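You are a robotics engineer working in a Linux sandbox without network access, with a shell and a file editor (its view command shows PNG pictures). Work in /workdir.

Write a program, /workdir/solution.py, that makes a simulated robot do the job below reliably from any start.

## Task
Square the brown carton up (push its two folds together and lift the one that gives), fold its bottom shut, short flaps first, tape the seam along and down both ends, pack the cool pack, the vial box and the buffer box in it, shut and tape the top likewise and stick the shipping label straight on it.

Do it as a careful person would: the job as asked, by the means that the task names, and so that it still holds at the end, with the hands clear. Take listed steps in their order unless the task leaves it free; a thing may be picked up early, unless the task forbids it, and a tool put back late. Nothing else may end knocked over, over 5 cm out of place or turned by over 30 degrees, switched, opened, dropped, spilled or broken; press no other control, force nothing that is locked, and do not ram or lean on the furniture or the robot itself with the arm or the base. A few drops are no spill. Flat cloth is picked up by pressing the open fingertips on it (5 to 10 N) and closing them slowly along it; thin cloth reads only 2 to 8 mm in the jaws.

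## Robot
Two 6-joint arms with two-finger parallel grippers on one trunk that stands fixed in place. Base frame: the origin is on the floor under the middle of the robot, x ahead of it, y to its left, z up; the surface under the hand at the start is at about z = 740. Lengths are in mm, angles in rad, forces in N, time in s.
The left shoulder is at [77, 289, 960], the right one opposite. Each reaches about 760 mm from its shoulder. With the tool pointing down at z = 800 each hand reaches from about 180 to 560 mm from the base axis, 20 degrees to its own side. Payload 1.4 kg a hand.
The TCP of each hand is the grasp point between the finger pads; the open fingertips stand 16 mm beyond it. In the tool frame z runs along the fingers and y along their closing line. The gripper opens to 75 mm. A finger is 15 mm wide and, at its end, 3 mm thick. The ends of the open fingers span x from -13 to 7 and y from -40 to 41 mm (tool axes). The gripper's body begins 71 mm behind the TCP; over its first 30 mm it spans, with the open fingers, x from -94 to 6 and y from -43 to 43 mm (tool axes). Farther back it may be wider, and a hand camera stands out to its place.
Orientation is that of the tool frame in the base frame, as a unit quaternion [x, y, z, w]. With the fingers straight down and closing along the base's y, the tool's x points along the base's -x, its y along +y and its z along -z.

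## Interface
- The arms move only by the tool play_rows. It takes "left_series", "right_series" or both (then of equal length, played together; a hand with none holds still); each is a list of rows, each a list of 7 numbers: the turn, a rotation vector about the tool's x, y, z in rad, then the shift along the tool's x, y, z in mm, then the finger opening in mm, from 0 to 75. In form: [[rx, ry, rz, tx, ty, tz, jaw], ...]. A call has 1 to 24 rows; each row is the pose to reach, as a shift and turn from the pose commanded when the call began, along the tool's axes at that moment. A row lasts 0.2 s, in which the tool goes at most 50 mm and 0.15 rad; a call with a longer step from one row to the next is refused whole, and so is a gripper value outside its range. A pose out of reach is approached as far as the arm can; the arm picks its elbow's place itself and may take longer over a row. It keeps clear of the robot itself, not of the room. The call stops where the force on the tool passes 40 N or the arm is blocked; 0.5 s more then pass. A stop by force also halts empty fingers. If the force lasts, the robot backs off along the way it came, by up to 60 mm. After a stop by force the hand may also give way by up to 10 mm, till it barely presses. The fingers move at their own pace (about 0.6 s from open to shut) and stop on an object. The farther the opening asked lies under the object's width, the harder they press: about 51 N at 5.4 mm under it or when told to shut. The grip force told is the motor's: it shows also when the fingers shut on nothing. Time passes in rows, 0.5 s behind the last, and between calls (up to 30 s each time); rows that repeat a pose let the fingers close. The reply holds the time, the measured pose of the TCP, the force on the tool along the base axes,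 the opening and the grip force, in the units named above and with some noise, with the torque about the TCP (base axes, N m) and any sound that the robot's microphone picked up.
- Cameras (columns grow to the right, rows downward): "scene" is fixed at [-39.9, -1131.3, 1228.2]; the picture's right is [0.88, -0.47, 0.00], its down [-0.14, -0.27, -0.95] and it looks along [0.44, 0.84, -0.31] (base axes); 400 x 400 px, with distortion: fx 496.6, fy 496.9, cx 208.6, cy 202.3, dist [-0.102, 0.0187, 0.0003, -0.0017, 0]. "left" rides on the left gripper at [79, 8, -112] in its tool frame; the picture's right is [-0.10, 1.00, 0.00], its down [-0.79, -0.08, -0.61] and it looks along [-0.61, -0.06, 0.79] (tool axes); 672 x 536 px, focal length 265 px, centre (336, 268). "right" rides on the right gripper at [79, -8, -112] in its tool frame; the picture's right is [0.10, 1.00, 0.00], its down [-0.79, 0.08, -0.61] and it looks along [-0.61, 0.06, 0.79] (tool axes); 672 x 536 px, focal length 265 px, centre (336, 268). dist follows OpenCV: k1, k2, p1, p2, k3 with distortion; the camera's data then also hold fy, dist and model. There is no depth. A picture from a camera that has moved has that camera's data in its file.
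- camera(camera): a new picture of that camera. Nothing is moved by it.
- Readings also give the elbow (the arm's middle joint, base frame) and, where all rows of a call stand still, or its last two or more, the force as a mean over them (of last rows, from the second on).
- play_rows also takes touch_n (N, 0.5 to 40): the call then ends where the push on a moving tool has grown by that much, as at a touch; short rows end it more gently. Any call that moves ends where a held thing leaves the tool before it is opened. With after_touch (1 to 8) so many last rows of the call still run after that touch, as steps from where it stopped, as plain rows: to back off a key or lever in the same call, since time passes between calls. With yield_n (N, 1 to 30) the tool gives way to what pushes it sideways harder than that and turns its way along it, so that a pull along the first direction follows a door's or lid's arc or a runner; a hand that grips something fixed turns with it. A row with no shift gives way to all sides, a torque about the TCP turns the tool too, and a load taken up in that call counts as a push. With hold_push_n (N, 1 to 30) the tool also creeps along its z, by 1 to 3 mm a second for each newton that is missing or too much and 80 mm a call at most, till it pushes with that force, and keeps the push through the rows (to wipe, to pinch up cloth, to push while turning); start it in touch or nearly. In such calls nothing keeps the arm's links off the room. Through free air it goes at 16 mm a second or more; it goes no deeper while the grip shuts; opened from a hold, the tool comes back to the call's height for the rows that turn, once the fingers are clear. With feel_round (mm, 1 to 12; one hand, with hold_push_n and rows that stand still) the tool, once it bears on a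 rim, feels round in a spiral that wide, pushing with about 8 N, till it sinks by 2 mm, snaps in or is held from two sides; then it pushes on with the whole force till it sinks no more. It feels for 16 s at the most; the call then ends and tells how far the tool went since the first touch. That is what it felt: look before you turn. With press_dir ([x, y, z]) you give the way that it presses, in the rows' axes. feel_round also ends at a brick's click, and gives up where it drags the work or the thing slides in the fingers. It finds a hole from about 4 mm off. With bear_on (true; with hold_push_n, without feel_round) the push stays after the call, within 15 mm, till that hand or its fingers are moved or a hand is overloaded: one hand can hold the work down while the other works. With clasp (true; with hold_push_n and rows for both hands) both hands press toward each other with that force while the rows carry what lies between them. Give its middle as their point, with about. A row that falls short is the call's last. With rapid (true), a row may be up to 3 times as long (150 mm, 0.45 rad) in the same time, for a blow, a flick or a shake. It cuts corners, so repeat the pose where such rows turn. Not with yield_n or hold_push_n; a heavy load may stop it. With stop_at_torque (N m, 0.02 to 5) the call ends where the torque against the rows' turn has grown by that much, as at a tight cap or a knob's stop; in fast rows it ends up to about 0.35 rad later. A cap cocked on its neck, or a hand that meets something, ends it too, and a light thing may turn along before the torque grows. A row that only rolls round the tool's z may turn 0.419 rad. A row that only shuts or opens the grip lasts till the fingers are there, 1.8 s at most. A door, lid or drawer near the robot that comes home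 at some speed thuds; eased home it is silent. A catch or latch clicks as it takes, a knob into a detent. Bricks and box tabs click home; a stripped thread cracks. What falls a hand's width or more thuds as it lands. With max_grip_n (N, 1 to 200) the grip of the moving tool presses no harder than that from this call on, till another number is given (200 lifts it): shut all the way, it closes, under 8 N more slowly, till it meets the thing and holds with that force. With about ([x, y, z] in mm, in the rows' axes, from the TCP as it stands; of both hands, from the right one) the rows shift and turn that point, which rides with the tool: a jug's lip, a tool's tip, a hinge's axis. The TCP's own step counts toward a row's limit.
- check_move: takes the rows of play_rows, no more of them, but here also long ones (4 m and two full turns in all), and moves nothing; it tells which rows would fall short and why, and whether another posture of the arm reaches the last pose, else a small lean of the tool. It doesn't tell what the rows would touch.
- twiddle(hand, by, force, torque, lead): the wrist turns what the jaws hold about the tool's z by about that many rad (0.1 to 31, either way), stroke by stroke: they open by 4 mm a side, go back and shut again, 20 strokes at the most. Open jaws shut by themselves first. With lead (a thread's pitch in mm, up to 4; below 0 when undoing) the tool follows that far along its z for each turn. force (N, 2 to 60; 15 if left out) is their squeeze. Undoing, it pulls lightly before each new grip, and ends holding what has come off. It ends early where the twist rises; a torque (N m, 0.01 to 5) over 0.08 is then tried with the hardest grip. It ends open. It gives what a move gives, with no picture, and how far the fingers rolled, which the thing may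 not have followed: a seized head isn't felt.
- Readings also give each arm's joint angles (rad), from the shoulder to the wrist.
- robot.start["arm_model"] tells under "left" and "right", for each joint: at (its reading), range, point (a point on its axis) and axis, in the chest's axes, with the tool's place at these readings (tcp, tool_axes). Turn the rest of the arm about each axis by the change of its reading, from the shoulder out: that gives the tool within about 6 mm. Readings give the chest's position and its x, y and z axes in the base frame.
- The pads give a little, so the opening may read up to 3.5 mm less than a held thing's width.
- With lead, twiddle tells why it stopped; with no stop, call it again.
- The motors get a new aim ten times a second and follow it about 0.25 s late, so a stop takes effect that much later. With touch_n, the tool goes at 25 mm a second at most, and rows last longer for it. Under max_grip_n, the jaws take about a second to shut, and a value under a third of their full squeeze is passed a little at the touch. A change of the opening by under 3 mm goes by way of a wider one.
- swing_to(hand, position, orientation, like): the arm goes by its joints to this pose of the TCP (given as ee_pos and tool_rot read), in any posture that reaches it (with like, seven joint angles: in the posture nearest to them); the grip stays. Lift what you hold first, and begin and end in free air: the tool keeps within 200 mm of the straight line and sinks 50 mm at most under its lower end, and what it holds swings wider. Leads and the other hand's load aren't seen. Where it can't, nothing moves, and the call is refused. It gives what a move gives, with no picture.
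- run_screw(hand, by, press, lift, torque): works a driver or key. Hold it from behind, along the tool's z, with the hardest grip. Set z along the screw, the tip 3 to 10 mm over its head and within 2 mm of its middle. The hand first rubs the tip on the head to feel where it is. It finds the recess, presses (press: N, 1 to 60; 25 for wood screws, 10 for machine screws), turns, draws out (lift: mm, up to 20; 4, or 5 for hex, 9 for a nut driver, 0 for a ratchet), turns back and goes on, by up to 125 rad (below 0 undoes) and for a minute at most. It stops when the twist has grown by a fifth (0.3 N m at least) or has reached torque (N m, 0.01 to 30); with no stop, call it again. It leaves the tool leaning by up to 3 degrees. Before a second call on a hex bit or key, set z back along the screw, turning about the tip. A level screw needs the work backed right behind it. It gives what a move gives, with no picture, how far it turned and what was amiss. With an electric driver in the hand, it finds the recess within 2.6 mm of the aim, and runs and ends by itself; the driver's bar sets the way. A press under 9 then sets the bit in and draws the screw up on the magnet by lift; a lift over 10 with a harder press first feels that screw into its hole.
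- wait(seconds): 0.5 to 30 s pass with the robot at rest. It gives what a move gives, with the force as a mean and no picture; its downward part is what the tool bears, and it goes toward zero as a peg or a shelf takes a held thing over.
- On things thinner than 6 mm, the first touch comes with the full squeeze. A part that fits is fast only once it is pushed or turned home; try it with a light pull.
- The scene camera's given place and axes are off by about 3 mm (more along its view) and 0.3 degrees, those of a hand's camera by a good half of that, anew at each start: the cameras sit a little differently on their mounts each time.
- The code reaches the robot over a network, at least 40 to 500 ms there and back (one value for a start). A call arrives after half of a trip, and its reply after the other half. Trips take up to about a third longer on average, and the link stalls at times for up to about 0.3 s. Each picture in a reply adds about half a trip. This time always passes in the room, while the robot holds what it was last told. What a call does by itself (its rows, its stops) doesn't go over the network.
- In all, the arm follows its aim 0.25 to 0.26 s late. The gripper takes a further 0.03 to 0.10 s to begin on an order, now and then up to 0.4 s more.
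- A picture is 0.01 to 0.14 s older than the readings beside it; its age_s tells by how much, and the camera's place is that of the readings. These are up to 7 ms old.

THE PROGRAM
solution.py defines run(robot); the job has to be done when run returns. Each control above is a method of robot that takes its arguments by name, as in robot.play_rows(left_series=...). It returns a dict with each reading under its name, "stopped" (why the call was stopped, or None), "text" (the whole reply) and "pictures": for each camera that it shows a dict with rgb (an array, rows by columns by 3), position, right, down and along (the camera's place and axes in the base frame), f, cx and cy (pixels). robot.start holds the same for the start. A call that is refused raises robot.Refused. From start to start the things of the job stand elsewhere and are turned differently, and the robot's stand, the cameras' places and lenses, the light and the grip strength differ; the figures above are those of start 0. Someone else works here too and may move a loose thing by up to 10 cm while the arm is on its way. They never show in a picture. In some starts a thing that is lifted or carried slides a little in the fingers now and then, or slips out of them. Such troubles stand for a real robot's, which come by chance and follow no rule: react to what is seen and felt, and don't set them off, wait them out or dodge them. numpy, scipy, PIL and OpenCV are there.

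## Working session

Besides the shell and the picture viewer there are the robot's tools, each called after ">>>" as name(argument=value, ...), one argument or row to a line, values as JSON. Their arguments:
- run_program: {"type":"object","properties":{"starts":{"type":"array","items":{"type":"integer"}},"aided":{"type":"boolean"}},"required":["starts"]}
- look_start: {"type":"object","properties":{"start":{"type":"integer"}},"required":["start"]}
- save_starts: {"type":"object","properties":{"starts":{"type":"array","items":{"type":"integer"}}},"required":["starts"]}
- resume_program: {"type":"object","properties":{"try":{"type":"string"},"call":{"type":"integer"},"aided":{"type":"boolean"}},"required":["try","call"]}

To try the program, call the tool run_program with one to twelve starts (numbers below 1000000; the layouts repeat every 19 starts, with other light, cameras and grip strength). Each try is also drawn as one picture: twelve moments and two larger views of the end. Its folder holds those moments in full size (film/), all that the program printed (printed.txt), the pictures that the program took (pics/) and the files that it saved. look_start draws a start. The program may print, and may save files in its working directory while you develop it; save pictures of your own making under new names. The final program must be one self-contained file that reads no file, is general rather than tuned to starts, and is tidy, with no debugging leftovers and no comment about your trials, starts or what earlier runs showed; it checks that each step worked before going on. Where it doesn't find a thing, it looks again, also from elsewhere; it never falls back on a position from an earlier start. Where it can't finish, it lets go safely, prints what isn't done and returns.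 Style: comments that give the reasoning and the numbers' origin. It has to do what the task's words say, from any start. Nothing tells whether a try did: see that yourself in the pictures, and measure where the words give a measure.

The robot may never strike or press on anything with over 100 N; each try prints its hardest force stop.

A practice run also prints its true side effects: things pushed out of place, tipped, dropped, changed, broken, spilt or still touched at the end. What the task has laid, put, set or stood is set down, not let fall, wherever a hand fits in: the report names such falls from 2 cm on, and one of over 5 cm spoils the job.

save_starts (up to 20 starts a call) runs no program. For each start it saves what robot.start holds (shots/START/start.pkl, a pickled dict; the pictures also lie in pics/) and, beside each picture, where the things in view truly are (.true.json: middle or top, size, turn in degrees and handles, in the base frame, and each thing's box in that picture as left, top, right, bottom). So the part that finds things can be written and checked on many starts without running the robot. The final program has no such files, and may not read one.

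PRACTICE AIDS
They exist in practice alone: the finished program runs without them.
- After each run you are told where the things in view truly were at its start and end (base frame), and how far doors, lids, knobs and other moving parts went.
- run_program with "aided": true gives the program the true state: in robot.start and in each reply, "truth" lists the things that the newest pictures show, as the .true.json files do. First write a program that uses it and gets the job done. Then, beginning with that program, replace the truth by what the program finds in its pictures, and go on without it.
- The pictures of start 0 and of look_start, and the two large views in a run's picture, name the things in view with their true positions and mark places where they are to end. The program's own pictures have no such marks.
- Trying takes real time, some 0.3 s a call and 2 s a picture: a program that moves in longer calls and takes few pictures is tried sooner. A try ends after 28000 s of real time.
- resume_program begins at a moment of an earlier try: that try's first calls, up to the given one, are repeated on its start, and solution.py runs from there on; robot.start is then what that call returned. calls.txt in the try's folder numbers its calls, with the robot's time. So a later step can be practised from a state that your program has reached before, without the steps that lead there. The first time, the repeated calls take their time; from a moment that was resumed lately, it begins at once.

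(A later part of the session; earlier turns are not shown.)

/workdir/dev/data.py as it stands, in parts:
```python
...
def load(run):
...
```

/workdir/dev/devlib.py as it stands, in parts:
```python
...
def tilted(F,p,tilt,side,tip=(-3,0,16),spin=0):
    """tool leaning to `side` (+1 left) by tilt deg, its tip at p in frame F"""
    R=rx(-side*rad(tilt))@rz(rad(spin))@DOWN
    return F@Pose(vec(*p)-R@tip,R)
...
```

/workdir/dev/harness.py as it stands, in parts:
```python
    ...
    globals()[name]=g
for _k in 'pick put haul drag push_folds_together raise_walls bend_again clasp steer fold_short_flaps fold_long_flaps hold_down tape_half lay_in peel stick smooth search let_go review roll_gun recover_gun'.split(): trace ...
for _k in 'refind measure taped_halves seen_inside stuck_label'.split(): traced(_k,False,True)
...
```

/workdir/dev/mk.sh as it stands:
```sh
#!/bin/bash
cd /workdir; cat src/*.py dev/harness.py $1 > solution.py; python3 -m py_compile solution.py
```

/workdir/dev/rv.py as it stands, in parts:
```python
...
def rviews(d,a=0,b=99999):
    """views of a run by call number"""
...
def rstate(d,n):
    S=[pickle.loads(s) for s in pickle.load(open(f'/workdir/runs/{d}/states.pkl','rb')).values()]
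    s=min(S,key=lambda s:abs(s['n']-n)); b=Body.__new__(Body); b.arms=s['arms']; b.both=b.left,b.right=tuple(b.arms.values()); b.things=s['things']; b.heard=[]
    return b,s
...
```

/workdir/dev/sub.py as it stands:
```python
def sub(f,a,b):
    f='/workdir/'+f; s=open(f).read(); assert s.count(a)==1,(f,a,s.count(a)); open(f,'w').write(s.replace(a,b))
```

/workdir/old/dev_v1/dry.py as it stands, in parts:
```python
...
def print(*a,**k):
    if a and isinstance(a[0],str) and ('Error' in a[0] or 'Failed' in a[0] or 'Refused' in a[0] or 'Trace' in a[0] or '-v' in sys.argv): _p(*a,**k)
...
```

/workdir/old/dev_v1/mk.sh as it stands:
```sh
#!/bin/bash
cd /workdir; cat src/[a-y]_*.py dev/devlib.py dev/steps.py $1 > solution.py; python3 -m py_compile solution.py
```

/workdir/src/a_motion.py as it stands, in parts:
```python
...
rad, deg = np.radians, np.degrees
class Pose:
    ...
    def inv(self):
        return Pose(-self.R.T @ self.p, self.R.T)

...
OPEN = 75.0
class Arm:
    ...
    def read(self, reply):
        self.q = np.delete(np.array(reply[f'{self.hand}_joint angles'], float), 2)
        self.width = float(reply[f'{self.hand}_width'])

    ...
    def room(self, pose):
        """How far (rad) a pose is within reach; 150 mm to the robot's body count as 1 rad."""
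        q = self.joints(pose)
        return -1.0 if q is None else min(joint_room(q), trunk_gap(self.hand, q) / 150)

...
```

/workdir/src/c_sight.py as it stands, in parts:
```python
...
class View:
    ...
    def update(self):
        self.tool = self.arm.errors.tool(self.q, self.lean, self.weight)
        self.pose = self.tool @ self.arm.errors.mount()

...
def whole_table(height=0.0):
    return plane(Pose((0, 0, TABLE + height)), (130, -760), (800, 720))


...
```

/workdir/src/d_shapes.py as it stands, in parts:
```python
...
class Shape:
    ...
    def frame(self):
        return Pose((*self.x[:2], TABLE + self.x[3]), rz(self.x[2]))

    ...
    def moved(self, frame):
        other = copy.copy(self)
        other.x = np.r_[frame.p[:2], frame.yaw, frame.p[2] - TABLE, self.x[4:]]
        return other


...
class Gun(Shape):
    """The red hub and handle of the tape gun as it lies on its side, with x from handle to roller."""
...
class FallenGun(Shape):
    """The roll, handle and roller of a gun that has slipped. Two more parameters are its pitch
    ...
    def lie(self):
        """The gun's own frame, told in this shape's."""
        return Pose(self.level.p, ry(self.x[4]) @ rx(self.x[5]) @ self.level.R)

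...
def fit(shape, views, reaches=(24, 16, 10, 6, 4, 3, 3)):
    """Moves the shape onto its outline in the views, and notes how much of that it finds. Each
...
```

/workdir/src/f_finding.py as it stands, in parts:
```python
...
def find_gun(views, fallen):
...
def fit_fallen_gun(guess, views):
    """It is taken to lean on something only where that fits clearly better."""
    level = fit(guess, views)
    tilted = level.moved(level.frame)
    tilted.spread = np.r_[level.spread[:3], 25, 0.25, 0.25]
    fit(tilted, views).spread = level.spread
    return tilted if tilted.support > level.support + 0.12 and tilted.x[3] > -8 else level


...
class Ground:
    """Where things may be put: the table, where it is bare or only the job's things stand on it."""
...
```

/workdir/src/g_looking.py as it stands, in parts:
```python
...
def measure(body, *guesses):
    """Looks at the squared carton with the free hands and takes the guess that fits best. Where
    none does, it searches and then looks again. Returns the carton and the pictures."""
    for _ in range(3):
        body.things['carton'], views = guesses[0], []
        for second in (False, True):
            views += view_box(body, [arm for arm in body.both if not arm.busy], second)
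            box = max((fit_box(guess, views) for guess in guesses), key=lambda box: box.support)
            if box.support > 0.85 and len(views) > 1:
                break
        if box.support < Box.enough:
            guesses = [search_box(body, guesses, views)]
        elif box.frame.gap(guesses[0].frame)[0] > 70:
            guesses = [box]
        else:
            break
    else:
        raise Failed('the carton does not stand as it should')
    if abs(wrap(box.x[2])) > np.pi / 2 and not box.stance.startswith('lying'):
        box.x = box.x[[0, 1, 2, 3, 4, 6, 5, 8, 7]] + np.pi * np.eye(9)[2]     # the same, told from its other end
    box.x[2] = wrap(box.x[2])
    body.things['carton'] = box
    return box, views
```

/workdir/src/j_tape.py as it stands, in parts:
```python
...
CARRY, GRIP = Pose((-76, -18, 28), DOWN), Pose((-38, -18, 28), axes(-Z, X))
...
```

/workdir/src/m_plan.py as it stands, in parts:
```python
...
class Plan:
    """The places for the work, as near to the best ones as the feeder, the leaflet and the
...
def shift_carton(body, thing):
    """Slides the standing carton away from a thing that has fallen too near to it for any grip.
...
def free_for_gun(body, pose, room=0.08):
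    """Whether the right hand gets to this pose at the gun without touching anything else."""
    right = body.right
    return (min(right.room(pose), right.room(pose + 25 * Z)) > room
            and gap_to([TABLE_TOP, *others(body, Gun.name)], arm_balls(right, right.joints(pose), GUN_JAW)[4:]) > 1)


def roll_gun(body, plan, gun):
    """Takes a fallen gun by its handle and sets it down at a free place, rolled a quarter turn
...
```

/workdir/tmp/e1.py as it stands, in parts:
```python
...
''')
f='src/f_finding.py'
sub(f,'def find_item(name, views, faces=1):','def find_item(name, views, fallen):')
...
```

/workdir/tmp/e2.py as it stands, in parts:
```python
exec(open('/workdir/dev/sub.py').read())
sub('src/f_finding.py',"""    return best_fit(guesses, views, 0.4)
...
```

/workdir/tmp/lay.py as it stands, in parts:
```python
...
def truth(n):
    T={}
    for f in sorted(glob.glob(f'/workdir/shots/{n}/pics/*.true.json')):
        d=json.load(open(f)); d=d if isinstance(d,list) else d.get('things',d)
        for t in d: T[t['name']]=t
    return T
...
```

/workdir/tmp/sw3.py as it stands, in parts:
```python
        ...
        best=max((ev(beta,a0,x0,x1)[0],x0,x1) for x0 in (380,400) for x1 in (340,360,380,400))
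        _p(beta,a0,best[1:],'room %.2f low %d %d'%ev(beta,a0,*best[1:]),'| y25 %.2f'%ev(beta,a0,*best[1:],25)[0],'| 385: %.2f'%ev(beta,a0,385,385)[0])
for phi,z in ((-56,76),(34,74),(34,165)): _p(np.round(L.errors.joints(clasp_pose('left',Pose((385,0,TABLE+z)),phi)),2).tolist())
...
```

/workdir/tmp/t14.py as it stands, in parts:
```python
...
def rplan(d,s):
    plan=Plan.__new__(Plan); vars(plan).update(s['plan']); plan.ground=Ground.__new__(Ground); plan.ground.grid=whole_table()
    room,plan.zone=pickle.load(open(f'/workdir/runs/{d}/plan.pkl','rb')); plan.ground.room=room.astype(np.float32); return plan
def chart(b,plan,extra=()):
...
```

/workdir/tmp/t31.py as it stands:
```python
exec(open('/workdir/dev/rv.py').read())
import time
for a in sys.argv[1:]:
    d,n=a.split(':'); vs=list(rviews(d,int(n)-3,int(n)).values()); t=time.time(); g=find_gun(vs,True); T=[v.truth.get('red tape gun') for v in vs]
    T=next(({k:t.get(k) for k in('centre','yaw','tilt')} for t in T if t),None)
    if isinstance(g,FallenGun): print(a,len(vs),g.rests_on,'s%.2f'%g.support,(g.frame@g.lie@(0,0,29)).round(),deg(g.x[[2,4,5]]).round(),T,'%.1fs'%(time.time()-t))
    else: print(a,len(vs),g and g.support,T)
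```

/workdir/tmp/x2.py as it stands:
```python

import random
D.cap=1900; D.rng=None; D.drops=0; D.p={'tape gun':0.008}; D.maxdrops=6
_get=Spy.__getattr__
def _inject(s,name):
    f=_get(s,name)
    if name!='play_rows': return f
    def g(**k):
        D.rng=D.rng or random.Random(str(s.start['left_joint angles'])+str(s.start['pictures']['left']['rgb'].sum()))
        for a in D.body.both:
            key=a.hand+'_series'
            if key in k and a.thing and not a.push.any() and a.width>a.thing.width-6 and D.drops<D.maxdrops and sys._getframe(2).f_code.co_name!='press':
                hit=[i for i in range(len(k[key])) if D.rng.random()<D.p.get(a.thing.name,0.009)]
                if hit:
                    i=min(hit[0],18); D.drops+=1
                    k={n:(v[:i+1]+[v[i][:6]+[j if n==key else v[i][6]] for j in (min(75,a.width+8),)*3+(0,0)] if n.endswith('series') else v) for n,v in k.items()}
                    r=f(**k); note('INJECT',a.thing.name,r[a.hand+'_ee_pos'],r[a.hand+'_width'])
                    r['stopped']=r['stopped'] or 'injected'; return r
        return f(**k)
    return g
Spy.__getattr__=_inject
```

```bash
cd /workdir; cat > tmp/ed.py <<'EOF'
exec(open('/workdir/dev/sub.py').read())
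sub('f_finding.py','''    fit(tilted, views).spread = level.spread
    return tilted if tilted.support > level.support + 0.12 and tilted.x[3] > -8 else level
''','''    for _ in range(3):
        fit(tilted, views)
    tilted.spread = level.spread
    return tilted if tilted.support > level.support + 0.12 and tilted.x[3] > 0 else level
''')
EOF
cat dev/sub.py; python3 tmp/ed.py; grep -n "search\|roll_gun\|INJECT" runs/082_start{43,44,50,51,53,55}/log.txt | grep -v "> search" | cut -c1-190 | head -70
```

```text
def sub(f,a,b):
    f='/workdir/'+f; s=open(f).read(); assert s.count(a)==1,(f,a,s.count(a)); open(f,'w').write(s.replace(a,b))
runs/082_start43/log.txt:29:#130 t226      = search [333.6 383.9] 90.3° s0.70 | err [ 2.6 -2.1] 0.3°
runs/082_start43/log.txt:55:#231 t422    INJECT tape gun [411.7, -472.0, 942.4] 0.1
runs/082_start43/log.txt:61:#245 t446    = search [ 446.3 -492.9] 99.7° s0.95 | err [-1.7 -4.9] -0.3°
runs/082_start43/log.txt:63:#249 t451    = search [ 446.2 -492.6] 99.7° s0.96 | err [-1.8 -4.6] -0.3°
runs/082_start43/log.txt:153:#548 t985    INJECT buffer box [362.2, 12.0, 900.5] 0.0
runs/082_start43/log.txt:182:#646 t1171    INJECT tape gun [357.6, -301.4, 1093.4] 0.0
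runs/082_start43/log.txt:187:#654 t1182    = search [ 385.4 -473.4] 52.6° s0.93 | err [-1.6 -4.4] 0.6°
runs/082_start43/log.txt:189:#658 t1187    = search [ 384.6 -472.5] 52.3° s0.97 | err [-2.4 -3.5] 0.3°
runs/082_start44/log.txt:62:#263 t507    INJECT tape gun [366.7, -501.5, 1004.1] 0.1
runs/082_start44/log.txt:68:#277 t533    = search hub [ 379.8 -522.3] 70.3° s0.46 | true {'centre': [377.0, -518.0, 767.0], 'yaw': 73.0, 'tilt': 176}
runs/082_start44/log.txt:70:#289 t557    = search hub [ 375.1 -527.5] 70.5° s0.62 | true {'centre': [377.0, -518.0, 767.0], 'yaw': 73.0, 'tilt': 176}
runs/082_start44/log.txt:71:#289 t557    > roll_gun  
runs/082_start44/log.txt:78:#313 t602    = search roll [ 351.5 -498.3] -126.7° s0.59 | true {'centre': [373.0, -510.0, 789.0], 'yaw': -127.0, 'tilt': 90}
runs/082_start44/log.txt:80:#317 t609    = search roll [ 352.  -498.1] -126.8° s0.57 | true {'centre': [373.0, -510.0, 789.0], 'yaw': -127.0, 'tilt': 90}
runs/082_start44/log.txt:81:#317 t609    > roll_gun  
runs/082_start44/log.txt:88:#340 t651    = search [ 404.5 -572.3] -65.5° s0.98 | err [ 2.5 -3.3] 0.5°
runs/082_start44/log.txt:90:#344 t658    = search [ 404.3 -572.4] -65.6° s0.98 | err [ 2.3 -3.4] 0.4°
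runs/082_start44/log.txt:96:#355 t674    INJECT tape gun [350.9, -520.0, 848.0] 0.0
runs/082_start44/log.txt:102:#366 t698    = search [ 393.  -570.6] -63.8° s0.98 | err [ 2.  -3.6] 0.2°
runs/082_start44/log.txt:104:#370 t705    = search [ 392.9 -570.3] -63.8° s0.98 | err [ 1.9 -3.3] 0.2°
runs/082_start44/log.txt:110:#381 t726    INJECT tape gun [304.9, -619.2, 848.7] 0.1
runs/082_start44/log.txt:116:#392 t750    = search [ 361.7 -580. ] 23.6° s0.96 | err [-0.3 -3. ] 0.6°
runs/082_start44/log.txt:118:#396 t757    = search [ 362.2 -579.7] 23.7° s0.96 | err [ 0.2 -2.7] 0.7°
runs/082_start44/log.txt:134:#457 t858    INJECT tape gun [366.0, -369.7, 1102.8] 0.0
runs/082_start44/log.txt:140:#475 t892    = search [ 385.8 -454.8] 61.1° s0.42 | err [-6.2 -1.8] 2.1°
runs/082_start44/log.txt:142:#479 t898    = search [ 385.3 -454.4] 60.9° s0.40 | err [-6.7 -1.4] 1.9°
runs/082_start44/log.txt:145:#489 t917      = search [ 385.6 -454.8] 61.0° s0.42 | err [-6.4 -1.8] 2.0°
runs/082_start44/log.txt:151:#500 t932      = search [ 385.4 -454.3] 61.0° s0.40 | err [-6.6 -1.3] 2.0°
runs/082_start44/log.txt:157:#513 t949      = search [ 385.4 -454.3] 60.9° s0.40 | err [-6.6 -1.3] 1.9°
runs/082_start44/log.txt:163:#526 t967      = search [ 385.5 -454.4] 61.0° s0.40 | err [-6.5 -1.4] 2.0°
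runs/082_start44/log.txt:172:#543 t1000    = search [ 385.3 -454.5] 60.8° s0.40 | err [-6.7 -1.5] 1.8°
runs/082_start44/log.txt:174:#547 t1006    = search [ 385.5 -454.5] 61.0° s0.40 | err [-6.5 -1.5] 2.0°
runs/082_start44/log.txt:177:#553 t1017      = search [ 385.5 -454.3] 60.9° s0.40 | err [-6.5 -1.3] 1.9°
runs/082_start44/log.txt:183:#569 t1040      = search [ 385.6 -454.8] 60.8° s0.42 | err [-6.4 -1.8] 1.8°
runs/082_start44/log.txt:189:#582 t1058      = search [ 385.6 -454.3] 60.9° s0.40 | err [-6.4 -1.3] 1.9°
runs/082_start44/log.txt:195:#597 t1080      = search [ 385.7 -454.8] 61.0° s0.43 | err [-6.3 -1.8] 2.0°
runs/082_start44/log.txt:204:#614 t1114    = search [ 385.2 -454.7] 60.9° s0.42 | err [-6.8 -1.7] 1.9°
runs/082_start44/log.txt:206:#622 t1127    = search [ 385.9 -454.9] 61.1° s0.42 | err [-6.1 -1.9] 2.1°
runs/082_start44/log.txt:209:#632 t1146      = search [ 385.8 -454.8] 61.1° s0.42 | err [-6.2 -1.8] 2.1°
runs/082_start44/log.txt:215:#645 t1163      = search [ 385.5 -454.4] 61.0° s0.40 | err [-6.5 -1.4] 2.0°
runs/082_start44/log.txt:221:#661 t1187      = search [ 385.5 -454.9] 61.0° s0.44 | err [-6.5 -1.9] 2.0°
runs/082_start44/log.txt:227:#676 t1209      = search [ 385.9 -454.8] 61.0° s0.43 | err [-6.1 -1.8] 2.0°
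runs/082_start44/log.txt:236:#694 t1244    = search [ 385.3 -454.6] 60.8° s0.42 | err [-6.7 -1.6] 1.8°
runs/082_start44/log.txt:238:#698 t1250    = search [ 385.3 -454.3] 61.0° s0.41 | err [-6.7 -1.3] 2.0°
runs/082_start44/log.txt:241:#708 t1268      = search [ 385.7 -454.6] 61.0° s0.42 | err [-6.3 -1.6] 2.0°
runs/082_start44/log.txt:247:#721 t1286      = search [ 385.3 -454.5] 61.0° s0.41 | err [-6.7 -1.5] 2.0°
runs/082_start44/log.txt:253:#737 t1310      = search [ 385.5 -455. ] 60.9° s0.44 | err [-6.5 -2. ] 1.9°
runs/082_start44/log.txt:259:#754 t1334      = search [ 385.6 -454.9] 61.1° s0.42 | err [-6.4 -1.9] 2.1°
runs/082_start44/log.txt:267:#775 t1369    = search [ 385.6 -454.8] 60.9° s0.41 | err [-6.4 -1.8] 1.9°
runs/082_start44/log.txt:271:#785 t1387      = search [ 385.5 -454.9] 61.0° s0.44 | err [-6.5 -1.9] 2.0°
runs/082_start44/log.txt:277:#800 t1410      = search [ 385.7 -454.8] 60.9° s0.42 | err [-6.3 -1.8] 1.9°
runs/082_start44/log.txt:283:#817 t1435      = search [ 385.8 -454.8] 60.9° s0.40 | err [-6.2 -1.8] 1.9°
runs/082_start44/log.txt:289:#833 t1459      = search [ 385.7 -454.8] 61.0° s0.43 | err [-6.3 -1.8] 2.0°
runs/082_start44/log.txt:297:#843 t1474    = search [ 385.2 -454.7] 60.9° s0.40 | err [-6.8 -1.7] 1.9°
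runs/082_start44/log.txt:299:#847 t1480    = search [ 385.4 -454.5] 60.9° s0.41 | err [-6.6 -1.5] 1.9°
runs/082_start44/log.txt:301:#855 t1492    = search [ 385.3 -454.5] 60.9° s0.41 | err [-6.7 -1.5] 1.9°
runs/082_start44/log.txt:305:#865 t1510      = search [ 385.8 -454.7] 60.9° s0.43 | err [-6.2 -1.7] 1.9°
runs/082_start44/log.txt:311:#882 t1536      = search [ 385.7 -454.7] 60.9° s0.42 | err [-6.3 -1.7] 1.9°
runs/082_start44/log.txt:317:#899 t1560      = search [ 385.8 -454.9] 60.9° s0.41 | err [-6.2 -1.9] 1.9°
runs/082_start44/log.txt:323:#914 t1582      = search [ 385.8 -454.9] 61.0° s0.43 | err [-6.2 -1.9] 2.0°
runs/082_start44/log.txt:331:#924 t1598    = search [ 385.2 -454.7] 60.9° s0.41 | err [-6.8 -1.7] 1.9°
runs/082_start44/log.txt:333:#932 t1611    = search [ 385.8 -454.8] 61.1° s0.42 | err [-6.2 -1.8] 2.1°
runs/082_start44/log.txt:335:#940 t1623    = search [ 385.3 -454.5] 60.9° s0.41 | err [-6.7 -1.5] 1.9°
runs/082_start44/log.txt:339:#950 t1642      = search [ 385.6 -454.9] 60.9° s0.43 | err [-6.4 -1.9] 1.9°
runs/082_start44/log.txt:345:#961 t1657      = search [ 385.5 -454.5] 61.0° s0.40 | err [-6.5 -1.5] 2.0°
runs/082_start44/log.txt:351:#978 t1682      = search [ 385.9 -454.7] 61.1° s0.41 | err [-6.1 -1.7] 2.1°
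runs/082_start44/log.txt:357:#993 t1705      = search [ 385.9 -454.9] 61.1° s0.41 | err [-6.1 -1.9] 2.1°
runs/082_start44/log.txt:365:#1005 t1723    = search [ 385.3 -454.5] 60.9° s0.40 | err [-6.7 -1.5] 1.9°
runs/082_start44/log.txt:367:#1009 t1728    = search [ 385.3 -454.7] 60.9° s0.40 | err [-6.7 -1.7] 1.9°
runs/082_start44/log.txt:369:#1032 t1775  FAILED the tape gun is not to be seen search:1504 < refind:1512 < return_gun:2880Traceback (most recent call last):
  File "/workdir/tmp/ed.py", line 2, in <module>
    sub('f_finding.py','''    fit(tilted, views).spread = level.spread
    ~~~^^^^^^^^^^^^^^^^^^^^^^^^^^^^^^^^^^^^^^^^^^^^^^^^^^^^^^^^^^^^^^^
        return tilted if tilted.support > level.support + 0.12 and tilted.x[3] > -8 else level
        ^^^^^^^^^^^^^^^^^^^^^^^^^^^^^^^^^^^^^^^^^^^^^^^^^^^^^^^^^^^^^^^^^^^^^^^^^^^^^^^^^^^^^^
    ...<3 lines>...
        return tilted if tilted.support > level.support + 0.12 and tilted.x[3] > 0 else level
        ^^^^^^^^^^^^^^^^^^^^^^^^^^^^^^^^^^^^^^^^^^^^^^^^^^^^^^^^^^^^^^^^^^^^^^^^^^^^^^^^^^^^^
    ''')
    ^^^^
  File "<string>", line 2, in sub
FileNotFoundError: [Errno 2] No such file or directory: '/workdir/f_finding.py'
```

```bash
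cd /workdir; sed -i "s#sub('f_finding.py'#sub('src/f_finding.py'#" tmp/ed.py; python3 tmp/ed.py; nproc; (python3 tmp/t31.py 082_start44:475 082_start44:479 082_start44:489 082_start44:281 082_start44:289 082_start44:313 & python3 tmp/t31.py 082_start50:544 082_start51:642 082_start44:543 082_start44:614 082_start44:277; wait)
```

```text
2
082_start50:544 2 roll s0.64 [ 422. -430.  789.] [-112.    0.    0.] {'centre': [423.0, -429.0, 789.0], 'yaw': -112.0, 'tilt': 90} 3.9s
082_start51:642 2 roll s0.46 [ 355. -472.  789.] [77.  0. -0.] {'centre': [351.0, -474.0, 789.0], 'yaw': 81.0, 'tilt': 90} 3.2s
082_start44:543 2 side s0.85 [ 393. -456.  782.] [ 59. -12. -28.] {'centre': [392.0, -453.0, 788.0], 'yaw': 59.0, 'tilt': 39} 3.7s
082_start44:614 2 side s0.86 [ 393. -456.  782.] [ 59. -12. -28.] {'centre': [392.0, -453.0, 788.0], 'yaw': 59.0, 'tilt': 39} 3.8s
082_start44:277 2 hub s0.46 [ 380. -522.  769.] [70. -0. -0.] {'centre': [377.0, -518.0, 767.0], 'yaw': 73.0, 'tilt': 176} 3.6s
082_start44:475 2 side s0.62 [ 392. -456.  778.] [ 59.  -9. -14.] {'centre': [392.0, -453.0, 788.0], 'yaw': 59.0, 'tilt': 39} 4.0s
082_start44:479 2 side s0.86 [ 393. -455.  782.] [ 59. -12. -28.] {'centre': [392.0, -453.0, 788.0], 'yaw': 59.0, 'tilt': 39} 3.9s
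082_start44:489 2 side s0.62 [ 392. -456.  778.] [ 59.  -9. -14.] {'centre': [392.0, -453.0, 788.0], 'yaw': 59.0, 'tilt': 39} 3.6s
082_start44:281 2 roller s0.49 [ 379. -522.  767.] [76.  6. 43.] {'centre': [377.0, -518.0, 767.0], 'yaw': 73.0, 'tilt': 176} 3.5s
082_start44:289 2 hub s0.62 [ 375. -527.  769.] [70. -0. -0.] None 3.7s
082_start44:313 2 roll s0.60 [ 375. -515.  789.] [-127.    0.    0.] {'centre': [373.0, -510.0, 789.0], 'yaw': -127.0, 'tilt': 90} 3.4s
```

```bash
cd /workdir; cat > tmp/t32.py <<'EOF'
exec(open('/workdir/dev/rv.py').read())
import time
def fit_fallen_gun(guess, views):
    level = fit(guess, views)
    options = []
    for roll in (-0.5, 0.5):
        tilted = level.moved(level.frame + 15 * Z)
        tilted.x[5], tilted.spread = roll, np.r_[level.spread[:3], 25, 0.25, 0.25]
        fit(fit(tilted, views), views).spread = level.spread
        if tilted.support > level.support + 0.12 and tilted.x[3] > 0: options.append(tilted)
    return max(options, key=lambda gun: gun.support, default=level)
for a in sys.argv[1:]:
    d,n=a.split(':'); vs=list(rviews(d,int(n)-3,int(n)).values()); t=time.time(); g=find_gun(vs,True); T=[v.truth.get('red tape gun') for v in vs]
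    T=next(({k:t.get(k) for k in('centre','yaw','tilt')} for t in T if t),None)
    if isinstance(g,FallenGun): print(a,len(vs),g.rests_on,'s%.2f'%g.support,(g.frame@g.lie@(0,0,29)).round(),g.x[3].round(),deg(g.x[[2,4,5]]).round(),T,'%.1fs'%(time.time()-t))
    else: print(a,len(vs),g and g.support,T)
EOF
(python3 tmp/t32.py 082_start44:475 082_start44:479 082_start44:489 082_start44:281 082_start44:289 082_start44:313 & python3 tmp/t32.py 082_start50:544 082_start51:642 082_start44:543 082_start44:614 082_start44:277; wait)
```

```text
082_start50:544 2 roll s0.64 [ 422. -430.  789.] -0.0 [-112.    0.    0.] {'centre': [423.0, -429.0, 789.0], 'yaw': -112.0, 'tilt': 90} 4.6s
082_start51:642 2 roll s0.46 [ 355. -472.  789.] -0.0 [77.  0. -0.] {'centre': [351.0, -474.0, 789.0], 'yaw': 81.0, 'tilt': 90} 4.3s
082_start44:543 2 side s0.85 [ 393. -456.  784.] 22.0 [ 59. -14. -38.] {'centre': [392.0, -453.0, 788.0], 'yaw': 59.0, 'tilt': 39} 4.3s
082_start44:614 2 side s0.86 [ 393. -456.  782.] 17.0 [ 59. -12. -28.] {'centre': [392.0, -453.0, 788.0], 'yaw': 59.0, 'tilt': 39} 4.2s
082_start44:277 2 hub s0.46 [ 380. -522.  769.] -0.0 [70. -0. -0.] {'centre': [377.0, -518.0, 767.0], 'yaw': 73.0, 'tilt': 176} 4.2s
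082_start44:475 2 side s0.80 [ 393. -456.  784.] 22.0 [ 60. -14. -38.] {'centre': [392.0, -453.0, 788.0], 'yaw': 59.0, 'tilt': 39} 5.1s
082_start44:479 2 side s0.85 [ 393. -456.  784.] 22.0 [ 59. -14. -38.] {'centre': [392.0, -453.0, 788.0], 'yaw': 59.0, 'tilt': 39} 4.5s
082_start44:489 2 side s0.80 [ 393. -456.  784.] 22.0 [ 60. -14. -38.] {'centre': [392.0, -453.0, 788.0], 'yaw': 59.0, 'tilt': 39} 4.3s
082_start44:281 2 roller s0.49 [ 379. -522.  767.] 1.0 [76.  6. 43.] {'centre': [377.0, -518.0, 767.0], 'yaw': 73.0, 'tilt': 176} 3.6s
082_start44:289 2 hub s0.62 [ 375. -527.  769.] -0.0 [70. -0. -0.] None 2.9s
082_start44:313 2 roll s0.60 [ 375. -515.  789.] -0.0 [-127.    0.    0.] {'centre': [373.0, -510.0, 789.0], 'yaw': -127.0, 'tilt': 90} 3.0s
```

```bash
cd /workdir; cat > tmp/ed.py <<'EOF'
exec(open('/workdir/dev/sub.py').read())
sub('src/f_finding.py','''    level = fit(guess, views)
    tilted = level.moved(level.frame)
    tilted.spread = np.r_[level.spread[:3], 25, 0.25, 0.25]
    for _ in range(3):
        fit(tilted, views)
    tilted.spread = level.spread
    return tilted if tilted.support > level.support + 0.12 and tilted.x[3] > 0 else level
''','''    level, options = fit(guess, views), []
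    for roll in (-0.5, 0.5):
        tilted = level.moved(level.frame + 15 * Z)
        tilted.x[5], tilted.spread = roll, np.r_[level.spread[:3], 25, 0.25, 0.25]
        fit(fit(tilted, views), views).spread = level.spread
        if tilted.support > level.support + 0.12 and tilted.x[3] > 4:
            options.append(tilted)
    return max(options, key=lambda gun: gun.support, default=level)
''')
EOF
python3 tmp/ed.py
cat > tmp/t33.py <<'EOF'
exec(open('/workdir/dev/rv.py').read())
import time
def pick(body,name,arm,grip,jaw=OPEN,force=200):
    t=body.things[name]; P=t.frame@grip; print('  pick',P.p.round(),'z axis',P.R[:,2].round(2),'room %.2f'%arm.room(P), 'grip in gun',(t.lie.inv()@grip).p.round()); return True
def put(body,arm,frame,jaw=OPEN): print('  put',frame.p.round(),deg(frame.yaw).round())
def steer(body,place,turn,*a): print('  steer',place.round())
def measure(*a): pass
for a in sys.argv[1:]:
    d,n=a.split(':'); vs=list(rviews(d,int(n)-3,int(n)).values()); g=find_gun(vs,True)
    b,s=rstate(d,int(n)); plan=Plan.__new__(Plan); vars(plan).update(s['plan']); plan.ground=Ground.__new__(Ground); plan.ground.grid=whole_table()
    room,plan.zone=pickle.load(open(f'/workdir/runs/{d}/plan.pkl','rb')); plan.ground.room=room.astype(np.float32)
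    print(a,g and (getattr(g,'rests_on','Gun'),g.frame.p.round(),deg(g.frame.yaw).round()))
    if g is None: continue
    b.things[Gun.name]=g
    if isinstance(g,Gun):
        print('  free',[free_for_gun(b,g.frame@grip,0.02) for grip in (CARRY,GRIP)]); g=FallenGun(g.frame,'side')
    t=time.time(); print('  roll',roll_gun(b,plan,g),'%.1fs'%(time.time()-t)); b.things[Gun.name]=g; print('  shift',shift_carton(b,g))
EOF
python3 tmp/t33.py 082_start44:479 082_start44:289 082_start44:313 & python3 tmp/t33.py 082_start50:544 082_start51:642; wait; grep -n "INJECT" -A14 runs/082_start50/log.txt | tail -22 | cut -c1-200; grep -n "INJECT" -A10 runs/082_start55/log.txt | tail -12 | cut -c1-200
```

```text
082_start50:544 ('roll', array([ 395., -419.,  740.]), np.float64(-112.0))
  pick [ 447. -368.  782.] z axis [ 0.  0. -1.] room 0.74 grip in gun [-64. -18.  29.]
  put [ 402. -466.  743.] 180.0
  roll True 0.8s
  shift False
082_start51:642 ('roll', array([ 383., -478.,  740.]), np.float64(77.0))
  pick [ 341. -537.  782.] z axis [ 0.1  0.2 -1. ] room 0.74 grip in gun [-64. -18.  29.]
  put [ 525. -426.  743.] -100.0
  roll True 0.5s
  shift False
082_start44:479 ('side', array([ 411., -461.,  762.]), np.float64(59.0))
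  pick [ 372. -519.  780.] z axis [ 0.6 -0.2 -0.8] room 0.51 grip in gun [-64. -18.  29.]
  put [ 400. -420.  740.] 109.0
  roll True 0.5s
  shift False
082_start44:289 ('hub', array([ 375., -527.,  740.]), np.float64(70.0))
  pick [ 337. -582.  769.] z axis [-0.1 -0.4 -0.9] room 0.84 grip in gun [-64. -18.  29.]
  put [ 400. -420.  740.] 100.0
  roll True 1.3s
  shift False
082_start44:313 ('roll', array([ 352., -498.,  740.]), np.float64(-127.0))
  pick [ 436. -434.  768.] z axis [ 0.  0. -1.] room 0.25 grip in gun [-102.  -18.   29.]
  put [ 445. -490.  743.] -80.0
  roll True 0.7s
  shift False
72:#288 t509    INJECT tape gun [395.6, -167.7, 1185.6] 0.0
73-#290 t511  FAILED the move was stopped: injected play:434 < move:438 < tape_half:2161 < seal:2244 < seal_bottom:2835
74-#290 t511  > let_go 
75-#298 t523  = measure (from 292) stilts [392.1  85.7] -1.3° s0.90 sk -0.1 fl [90. 90. 58. 91.] | err [0.6 0.7 0.5] -0.5° walls 89.6 b 95,94,90,90 t 0,0,0,1
76-#298 t523  > recover_gun  
77-#298 t523    > search  tape gun [ 418.  -181.8  740. ] 
78-#318 t566  FAILED the tape gun is not to be seen search:1504 < recover_gun:2699 < seal_bottom:2832
79-#318 t566  > let_go 
80-#324 t582  = measure (from 320) stilts [392.4  85.9] -1.2° s0.90 sk -0.2 fl [90. 90. 56. 91.] | err [0.9 0.9 0.6] -0.5° walls 89.6 b 95,94,90,90 t 0,0,0,1
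81-#324 t582  > recover_gun  
82-#324 t582    > search  tape gun [ 418.  -181.8  740. ] 
83-#343 t626  FAILED the tape gun is not to be seen search:1504 < recover_gun:2699 < seal_bottom:2832
84-#343 t626  > let_go 
85-#349 t642  = measure (from 345) stilts [392.2  86. ] -1.2° s0.91 sk -0.2 fl [90. 90. 54. 91.] | err [0.7 1.  0.6] -0.5° walls 89.6 b 95,94,90,90 t 0,0,0,1
86-#349 t642  > recover_gun  
74:#293 t554    INJECT tape gun [383.3, -313.3, 1207.1] 0.0
75-#295 t556  FAILED the move was stopped: injected play:434 < move:438 < tape_half:2161 < seal:2244 < seal_bottom:2835
76-#295 t556  > let_go 
77-#300 t567  = measure (from 297) stilts [387.6  -0.3] 0.6° s0.89 sk -0.7 fl [90. 90. 92. 87.] | err [-0.9 -0.3 -0.2] -0.2° walls 89.3 b 96,96,90,90 t 0,0,0,1
78-#300 t567  > recover_gun  
79-#300 t567    > search  tape gun [ 421.5 -328.7  740. ] 
80-#322 t618  FAILED the tape gun is not to be seen search:1504 < recover_gun:2699 < seal_bottom:2832
81-#322 t618  > let_go 
82-#327 t633  = measure (from 324) stilts [387.8  -0.5] 0.6° s0.90 sk -0.7 fl [90. 90. 93. 89.] | err [-0.7 -0.5 -0.1] -0.2° walls 89.3 b 96,96,90,90 t 0,0,0,1
83-#327 t633  > recover_gun  
84-#327 t633    > search  tape gun [ 421.5 -328.7  740. ] 
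```

```bash
cd /workdir; sed -i 's/roll_gun recover_gun/roll_gun recover_gun shift_carton/' dev/harness.py; sed -i "s/D.cap=1900; D.rng=None; D.drops=0; D.p={'tape gun':0.008}; D.maxdrops=6/D.cap=1600; D.rng=None; D.drops=0; D.p={'tape gun':0.008}; D.maxdrops=5/" tmp/x2.py; python3 dev/unused.py; dev/mk.sh tmp/x2.py; df -h /workdir | tail -1
```

```text
unused local survey {'again', 'plan'}
unused local turn_over {'again'}
unused local label_carton {'again'}
unused def run
undefined set()
longest 151 lines 2976
/dev/vda        252G  3.9G   78G   5% /
```

>>> run_program(
  starts=[62,63,64,67,69,70,72,73,74],
  aided=true,
)

```text
start 62: the program ran to its end; ended at 1760 s after 769 calls; force stops 0; side effects: none; picture: runs/083_start62/film.png
truly, at the start (base frame, mm): brown carton middle [450.0, -10.0, 742.0], turned -88.0 degrees; cool pack middle [457.0, 330.0, 752.0], turned -12.0 degrees; brown carton inside top [405.0, -12.0, 818.0], turned -88.0 degrees; vial box middle [437.0, 212.0, 760.0], turned -17.0 degrees; buffer box middle [648.0, 206.0, 758.0], turned -141.0 degrees; shipping label middle [650.0, -275.0, 815.0], turned -90.0 degrees; brown carton back bottom flap middle [367.0, -163.0, 751.0], turned to 0.0 degrees (shut 90.0, open 0.0); brown carton right bottom flap middle [372.0, -198.0, 744.0], turned to -0.0 degrees (shut 90.0, open 0.0); brown carton front bottom flap middle [361.0, -14.0, 742.0], turned to 0.0 degrees (shut 90.0, open 0.0); brown carton left bottom flap middle [364.0, 22.0, 748.0], turned to 0.0 degrees (shut 90.0, open 0.0); brown carton back wall middle [455.0, -160.0, 751.0], turned to 178.0 degrees (shut 90.0, open 0.0); brown carton right wall middle [457.0, -195.0, 744.0], turned to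 2.0 degrees (shut 90.0, open 0.0); brown carton left wall middle [449.0, 25.0, 748.0], turned to 2.0 degrees (shut 90.0, open 0.0); brown carton back top flap middle [544.0, -157.0, 751.0], turned to 0.0 degrees (shut 90.0, open 0.0); brown carton left top flap middle [534.0, 28.0, 748.0], turned to 0.0 degrees (shut 90.0, open 0.0); brown carton right top flap middle [542.0, -192.0, 744.0], turned to -0.0 degrees (shut 90.0, open 0.0)
truly, at the end (base frame, mm): brown carton middle [444.0, 30.0, 792.0], turned -87.0 degrees; shipping label middle [330.0, 31.0, 845.0], turned 3.0 degrees; red tape gun middle [489.0, -402.0, 769.0], turned 10.0 degrees; brown carton left wall middle [362.0, 137.0, 792.0], turned to 88.8 degrees (shut 90.0, open 0.0); brown carton left top flap middle [364.0, 99.0, 839.0], turned to 89.8 degrees (shut 90.0, open 0.0); brown carton right wall middle [373.0, -87.0, 792.0], turned to 88.8 degrees (shut 90.0, open 0.0); brown carton right top flap middle [371.0, -49.0, 839.0], turned to 89.8 degrees (shut 90.0, open 0.0); brown carton back top flap middle [329.0, 22.0, 843.0], turned to 90.1 degrees (shut 90.0, open 0.0); brown carton front top flap middle [406.0, 28.0, 843.0], turned to 90.1 degrees (shut 90.0, open 0.0); label feeder middle [676.0, -275.0, 777.0], turned -90.0 degrees
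truly, parts that move: brown carton back bottom flap turns from 90 (shut) to 0 (open) degrees: 0 at the start, -1.5 to 90.3 on the way, 90 at the end; brown carton right bottom flap turns from 90 (shut) to 0 (open) degrees: -0 at the start, -0 to 146.6 on the way, 89.7 at the end; brown carton front bottom flap turns from 90 (shut) to 0 (open) degrees: 0 at the start, -0.8 to 90.4 on the way, 90 at the end; brown carton left bottom flap turns from 90 (shut) to 0 (open) degrees: 0 at the start, 0 to 143.8 on the way, 89.7 at the end; brown carton back wall turns from 90 (shut) to 0 (open) degrees: 178 at the start, 45 to 178 on the way, 91.2 at the end; brown carton right wall turns from 90 (shut) to 0 (open) degrees: 2 at the start, 2 to 135 on the way, 88.8 at the end; brown carton left wall turns from 90 (shut) to 0 (open) degrees: 2 at the start, 2 to 135 on the way, 88.8 at the end; brown carton back top flap turns from 90 (shut) to 0 (open) degrees: 0 at the start, -2.3 to 90.3 on the way, 90.1 at the end
Trouble: the move was stopped: injected
The carton is packed, taped and labelled.

start 63: the program ran to its end; ended at 1044 s after 489 calls; force stops 0; side effects: none; picture: runs/083_start63/film.png
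truly, at the start (base frame, mm): brown carton middle [365.0, -142.0, 742.0], turned -105.0 degrees; cool pack middle [276.0, 215.0, 752.0], turned 59.0 degrees; brown carton inside top [321.0, -131.0, 818.0], turned -105.0 degrees; vial box middle [282.0, 71.0, 760.0], turned 60.0 degrees; buffer box middle [427.0, 134.0, 758.0], turned 61.0 degrees; shipping label middle [538.0, -436.0, 815.0], turned -101.0 degrees; brown carton back top flap middle [413.0, -310.0, 751.0], turned to 0.0 degrees (shut 90.0, open 0.0); brown carton back wall middle [327.0, -288.0, 751.0], turned to 178.0 degrees (shut 90.0, open 0.0); brown carton back bottom flap middle [241.0, -265.0, 751.0], turned to 0.0 degrees (shut 90.0, open 0.0); brown carton front top flap middle [451.0, -165.0, 742.0], turned to 0.0 degrees (shut 90.0, open 0.0); brown carton left top flap middle [456.0, -130.0, 748.0], turned to 0.0 degrees (shut 90.0, open 0.0); brown carton left wall middle [373.0, -108.0, 748.0], turned to 2.0 degrees (shut 90.0, open 0.0); brown carton front bottom flap middle [279.0, -120.0, 742.0], turned to 0.0 degrees (shut 90.0, open 0.0); brown carton left bottom flap middle [291.0, -87.0, 748.0], turned to 0.0 degrees (shut 90.0, open 0.0); red tape gun middle [337.0, -520.0, 769.0], turned 0.0 degrees; label feeder middle [563.0, -441.0, 777.0], turned -101.0 degrees
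truly, at the end (base frame, mm): brown carton middle [461.0, 9.0, 866.0], turned 93.0 degrees; cool pack middle [276.0, 215.0, 752.0], turned 59.0 degrees; brown carton inside top [384.0, 5.0, 911.0], turned 93.0 degrees; vial box middle [206.0, -435.0, 760.0], turned 96.0 degrees; buffer box middle [500.0, 234.0, 758.0], turned -90.0 degrees; shipping label middle [538.0, -436.0, 815.0], turned -101.0 degrees; red tape gun middle [379.0, -572.0, 789.0], turned 113.0 degrees; label feeder middle [563.0, -441.0, 777.0], turned -101.0 degrees; brown carton right wall middle [378.0, 118.0, 866.0], turned to 89.2 degrees (shut 90.0, open 0.0); brown carton left wall middle [390.0, -106.0, 866.0], turned to 89.2 degrees (shut 90.0, open 0.0); brown carton right bottom flap middle [380.0, 80.0, 911.0], turned to 92.8 degrees (shut 90.0, open 0.0); brown carton left bottom flap middle [388.0, -68.0, 911.0], turned to 93.7 degrees (shut 90.0, open 0.0); brown carton right top flap middle [378.0, 118.0, 782.0], turned to -0.0 degrees (shut 90.0, open 0.0); brown carton left top flap middle [390.0, -106.0, 782.0], turned to 0.0 degrees (shut 90.0, open 0.0); brown carton back bottom flap middle [345.0, 5.0, 917.0], turned to 90.3 degrees (shut 90.0, open 0.0); brown carton front bottom flap middle [423.0, 7.0, 917.0], turned to 90.5 degrees (shut 90.0, open 0.0)
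truly, parts that move: brown carton back top flap turns from 90 (shut) to 0 (open) degrees: 0 at the start, 0 to 2.5 on the way, 0.2 at the end; brown carton back wall turns from 90 (shut) to 0 (open) degrees: 178 at the start, 45 to 178 on the way, 90.8 at the end; brown carton back bottom flap turns from 90 (shut) to 0 (open) degrees: 0 at the start, -1.6 to 90.8 on the way, 90.3 at the end; brown carton front top flap turns from 90 (shut) to 0 (open) degrees: 0 at the start, -1.1 to 0.3 on the way, 0.2 at the end; brown carton left top flap turns from 90 (shut) to 0 (open) degrees: 0 at the start, 0 to 0 on the way, 0 at the end; brown carton left wall turns from 90 (shut) to 0 (open) degrees: 2 at the start, 2 to 135 on the way, 89.2 at the end; brown carton front bottom flap turns from 90 (shut) to 0 (open) degrees: 0 at the start, 0 to 90.6 on the way, 90.5 at the end; brown carton left bottom flap turns from 90 (shut) to 0 (open) degrees: 0 at the start, 0 to 144.6 on the way, 93.7 at the end
Trouble: the move was stopped: injected
Trouble: the tape gun has fallen where it cannot be picked up
Trouble: the tape gun has fallen where it cannot be picked up
Trouble: the tape gun has fallen where it cannot be picked up
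Trouble: the tape gun has fallen where it cannot be picked up
Trouble: the tape gun has fallen where it cannot be picked up
Trouble: the tape gun has fallen where it cannot be picked up
Trouble: the tape gun has fallen where it cannot be picked up
Trouble: the tape gun cannot be taken
Trouble: the tape gun has fallen where it cannot be picked up
Trouble: the tape gun has fallen where it cannot be picked up
Trouble: the tape gun has fallen where it cannot be picked up
Trouble: the tape gun has fallen where it cannot be picked up
Trouble: the tape gun has fallen where it cannot be picked up
Trouble: the tape gun has fallen where it cannot be picked up
Trouble: the tape gun has fallen where it cannot be picked up
Not done: shutting and taping its bottom; turning it over; packing the three items; shutting and taping its top; sticking the label on; putting the tape gun back

start 64: the program ran to its end; ended at 1893 s after 982 calls; force stops 1, the hardest at 40 N; side effects: none; picture: runs/083_start64/film.png
truly, at the start (base frame, mm): brown carton middle [415.0, 75.0, 742.0], turned -90.0 degrees; cool pack middle [554.0, 380.0, 752.0], turned 157.0 degrees; brown carton inside top [370.0, 75.0, 818.0], turned -90.0 degrees; vial box middle [370.0, 260.0, 760.0], turned -2.0 degrees; buffer box middle [502.0, 255.0, 758.0], turned -47.0 degrees; shipping label middle [600.0, -225.0, 815.0], turned -90.0 degrees; brown carton back bottom flap middle [326.0, -75.0, 751.0], turned to 0.0 degrees (shut 90.0, open 0.0); brown carton right bottom flap middle [330.0, -110.0, 744.0], turned to -0.0 degrees (shut 90.0, open 0.0); brown carton front bottom flap middle [326.0, 75.0, 742.0], turned to 0.0 degrees (shut 90.0, open 0.0); brown carton back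 wall middle [415.0, -75.0, 751.0], turned to 178.0 degrees (shut 90.0, open 0.0); brown carton left bottom flap middle [330.0, 110.0, 748.0], turned to 0.0 degrees (shut 90.0, open 0.0); brown carton left wall middle [415.0, 110.0, 748.0], turned to 2.0 degrees (shut 90.0, open 0.0); brown carton back top flap middle [504.0, -75.0, 751.0], turned to 0.0 degrees (shut 90.0, open 0.0); brown carton front top flap middle [504.0, 75.0, 742.0], turned to 0.0 degrees (shut 90.0, open 0.0); brown carton left top flap middle [500.0, 110.0, 748.0], turned to 0.0 degrees (shut 90.0, open 0.0); red tape gun middle [439.0, -351.0, 769.0], turned 10.0 degrees
truly, at the end (base frame, mm): brown carton middle [442.0, 24.0, 792.0], turned -87.0 degrees; shipping label middle [327.0, 18.0, 845.0], turned 3.0 degrees; red tape gun middle [442.0, -353.0, 769.0], turned 10.0 degrees; brown carton left wall middle [360.0, 132.0, 792.0], turned to 89.7 degrees (shut 90.0, open 0.0); brown carton left top flap middle [362.0, 94.0, 839.0], turned to 89.8 degrees (shut 90.0, open 0.0); brown carton right wall middle [370.0, -91.0, 792.0], turned to 89.7 degrees (shut 90.0, open 0.0); rotor bucket middle [575.0, -650.0, 784.0], turned -95.0 degrees; brown carton right top flap middle [369.0, -53.0, 839.0], turned to 89.8 degrees (shut 90.0, open 0.0); label feeder middle [626.0, -225.0, 777.0], turned -90.0 degrees; brown carton back top flap middle [327.0, 18.0, 843.0], turned to 90.1 degrees (shut 90.0, open 0.0); brown carton front top flap middle [404.0, 23.0, 843.0], turned to 90.2 degrees (shut 90.0, open 0.0)
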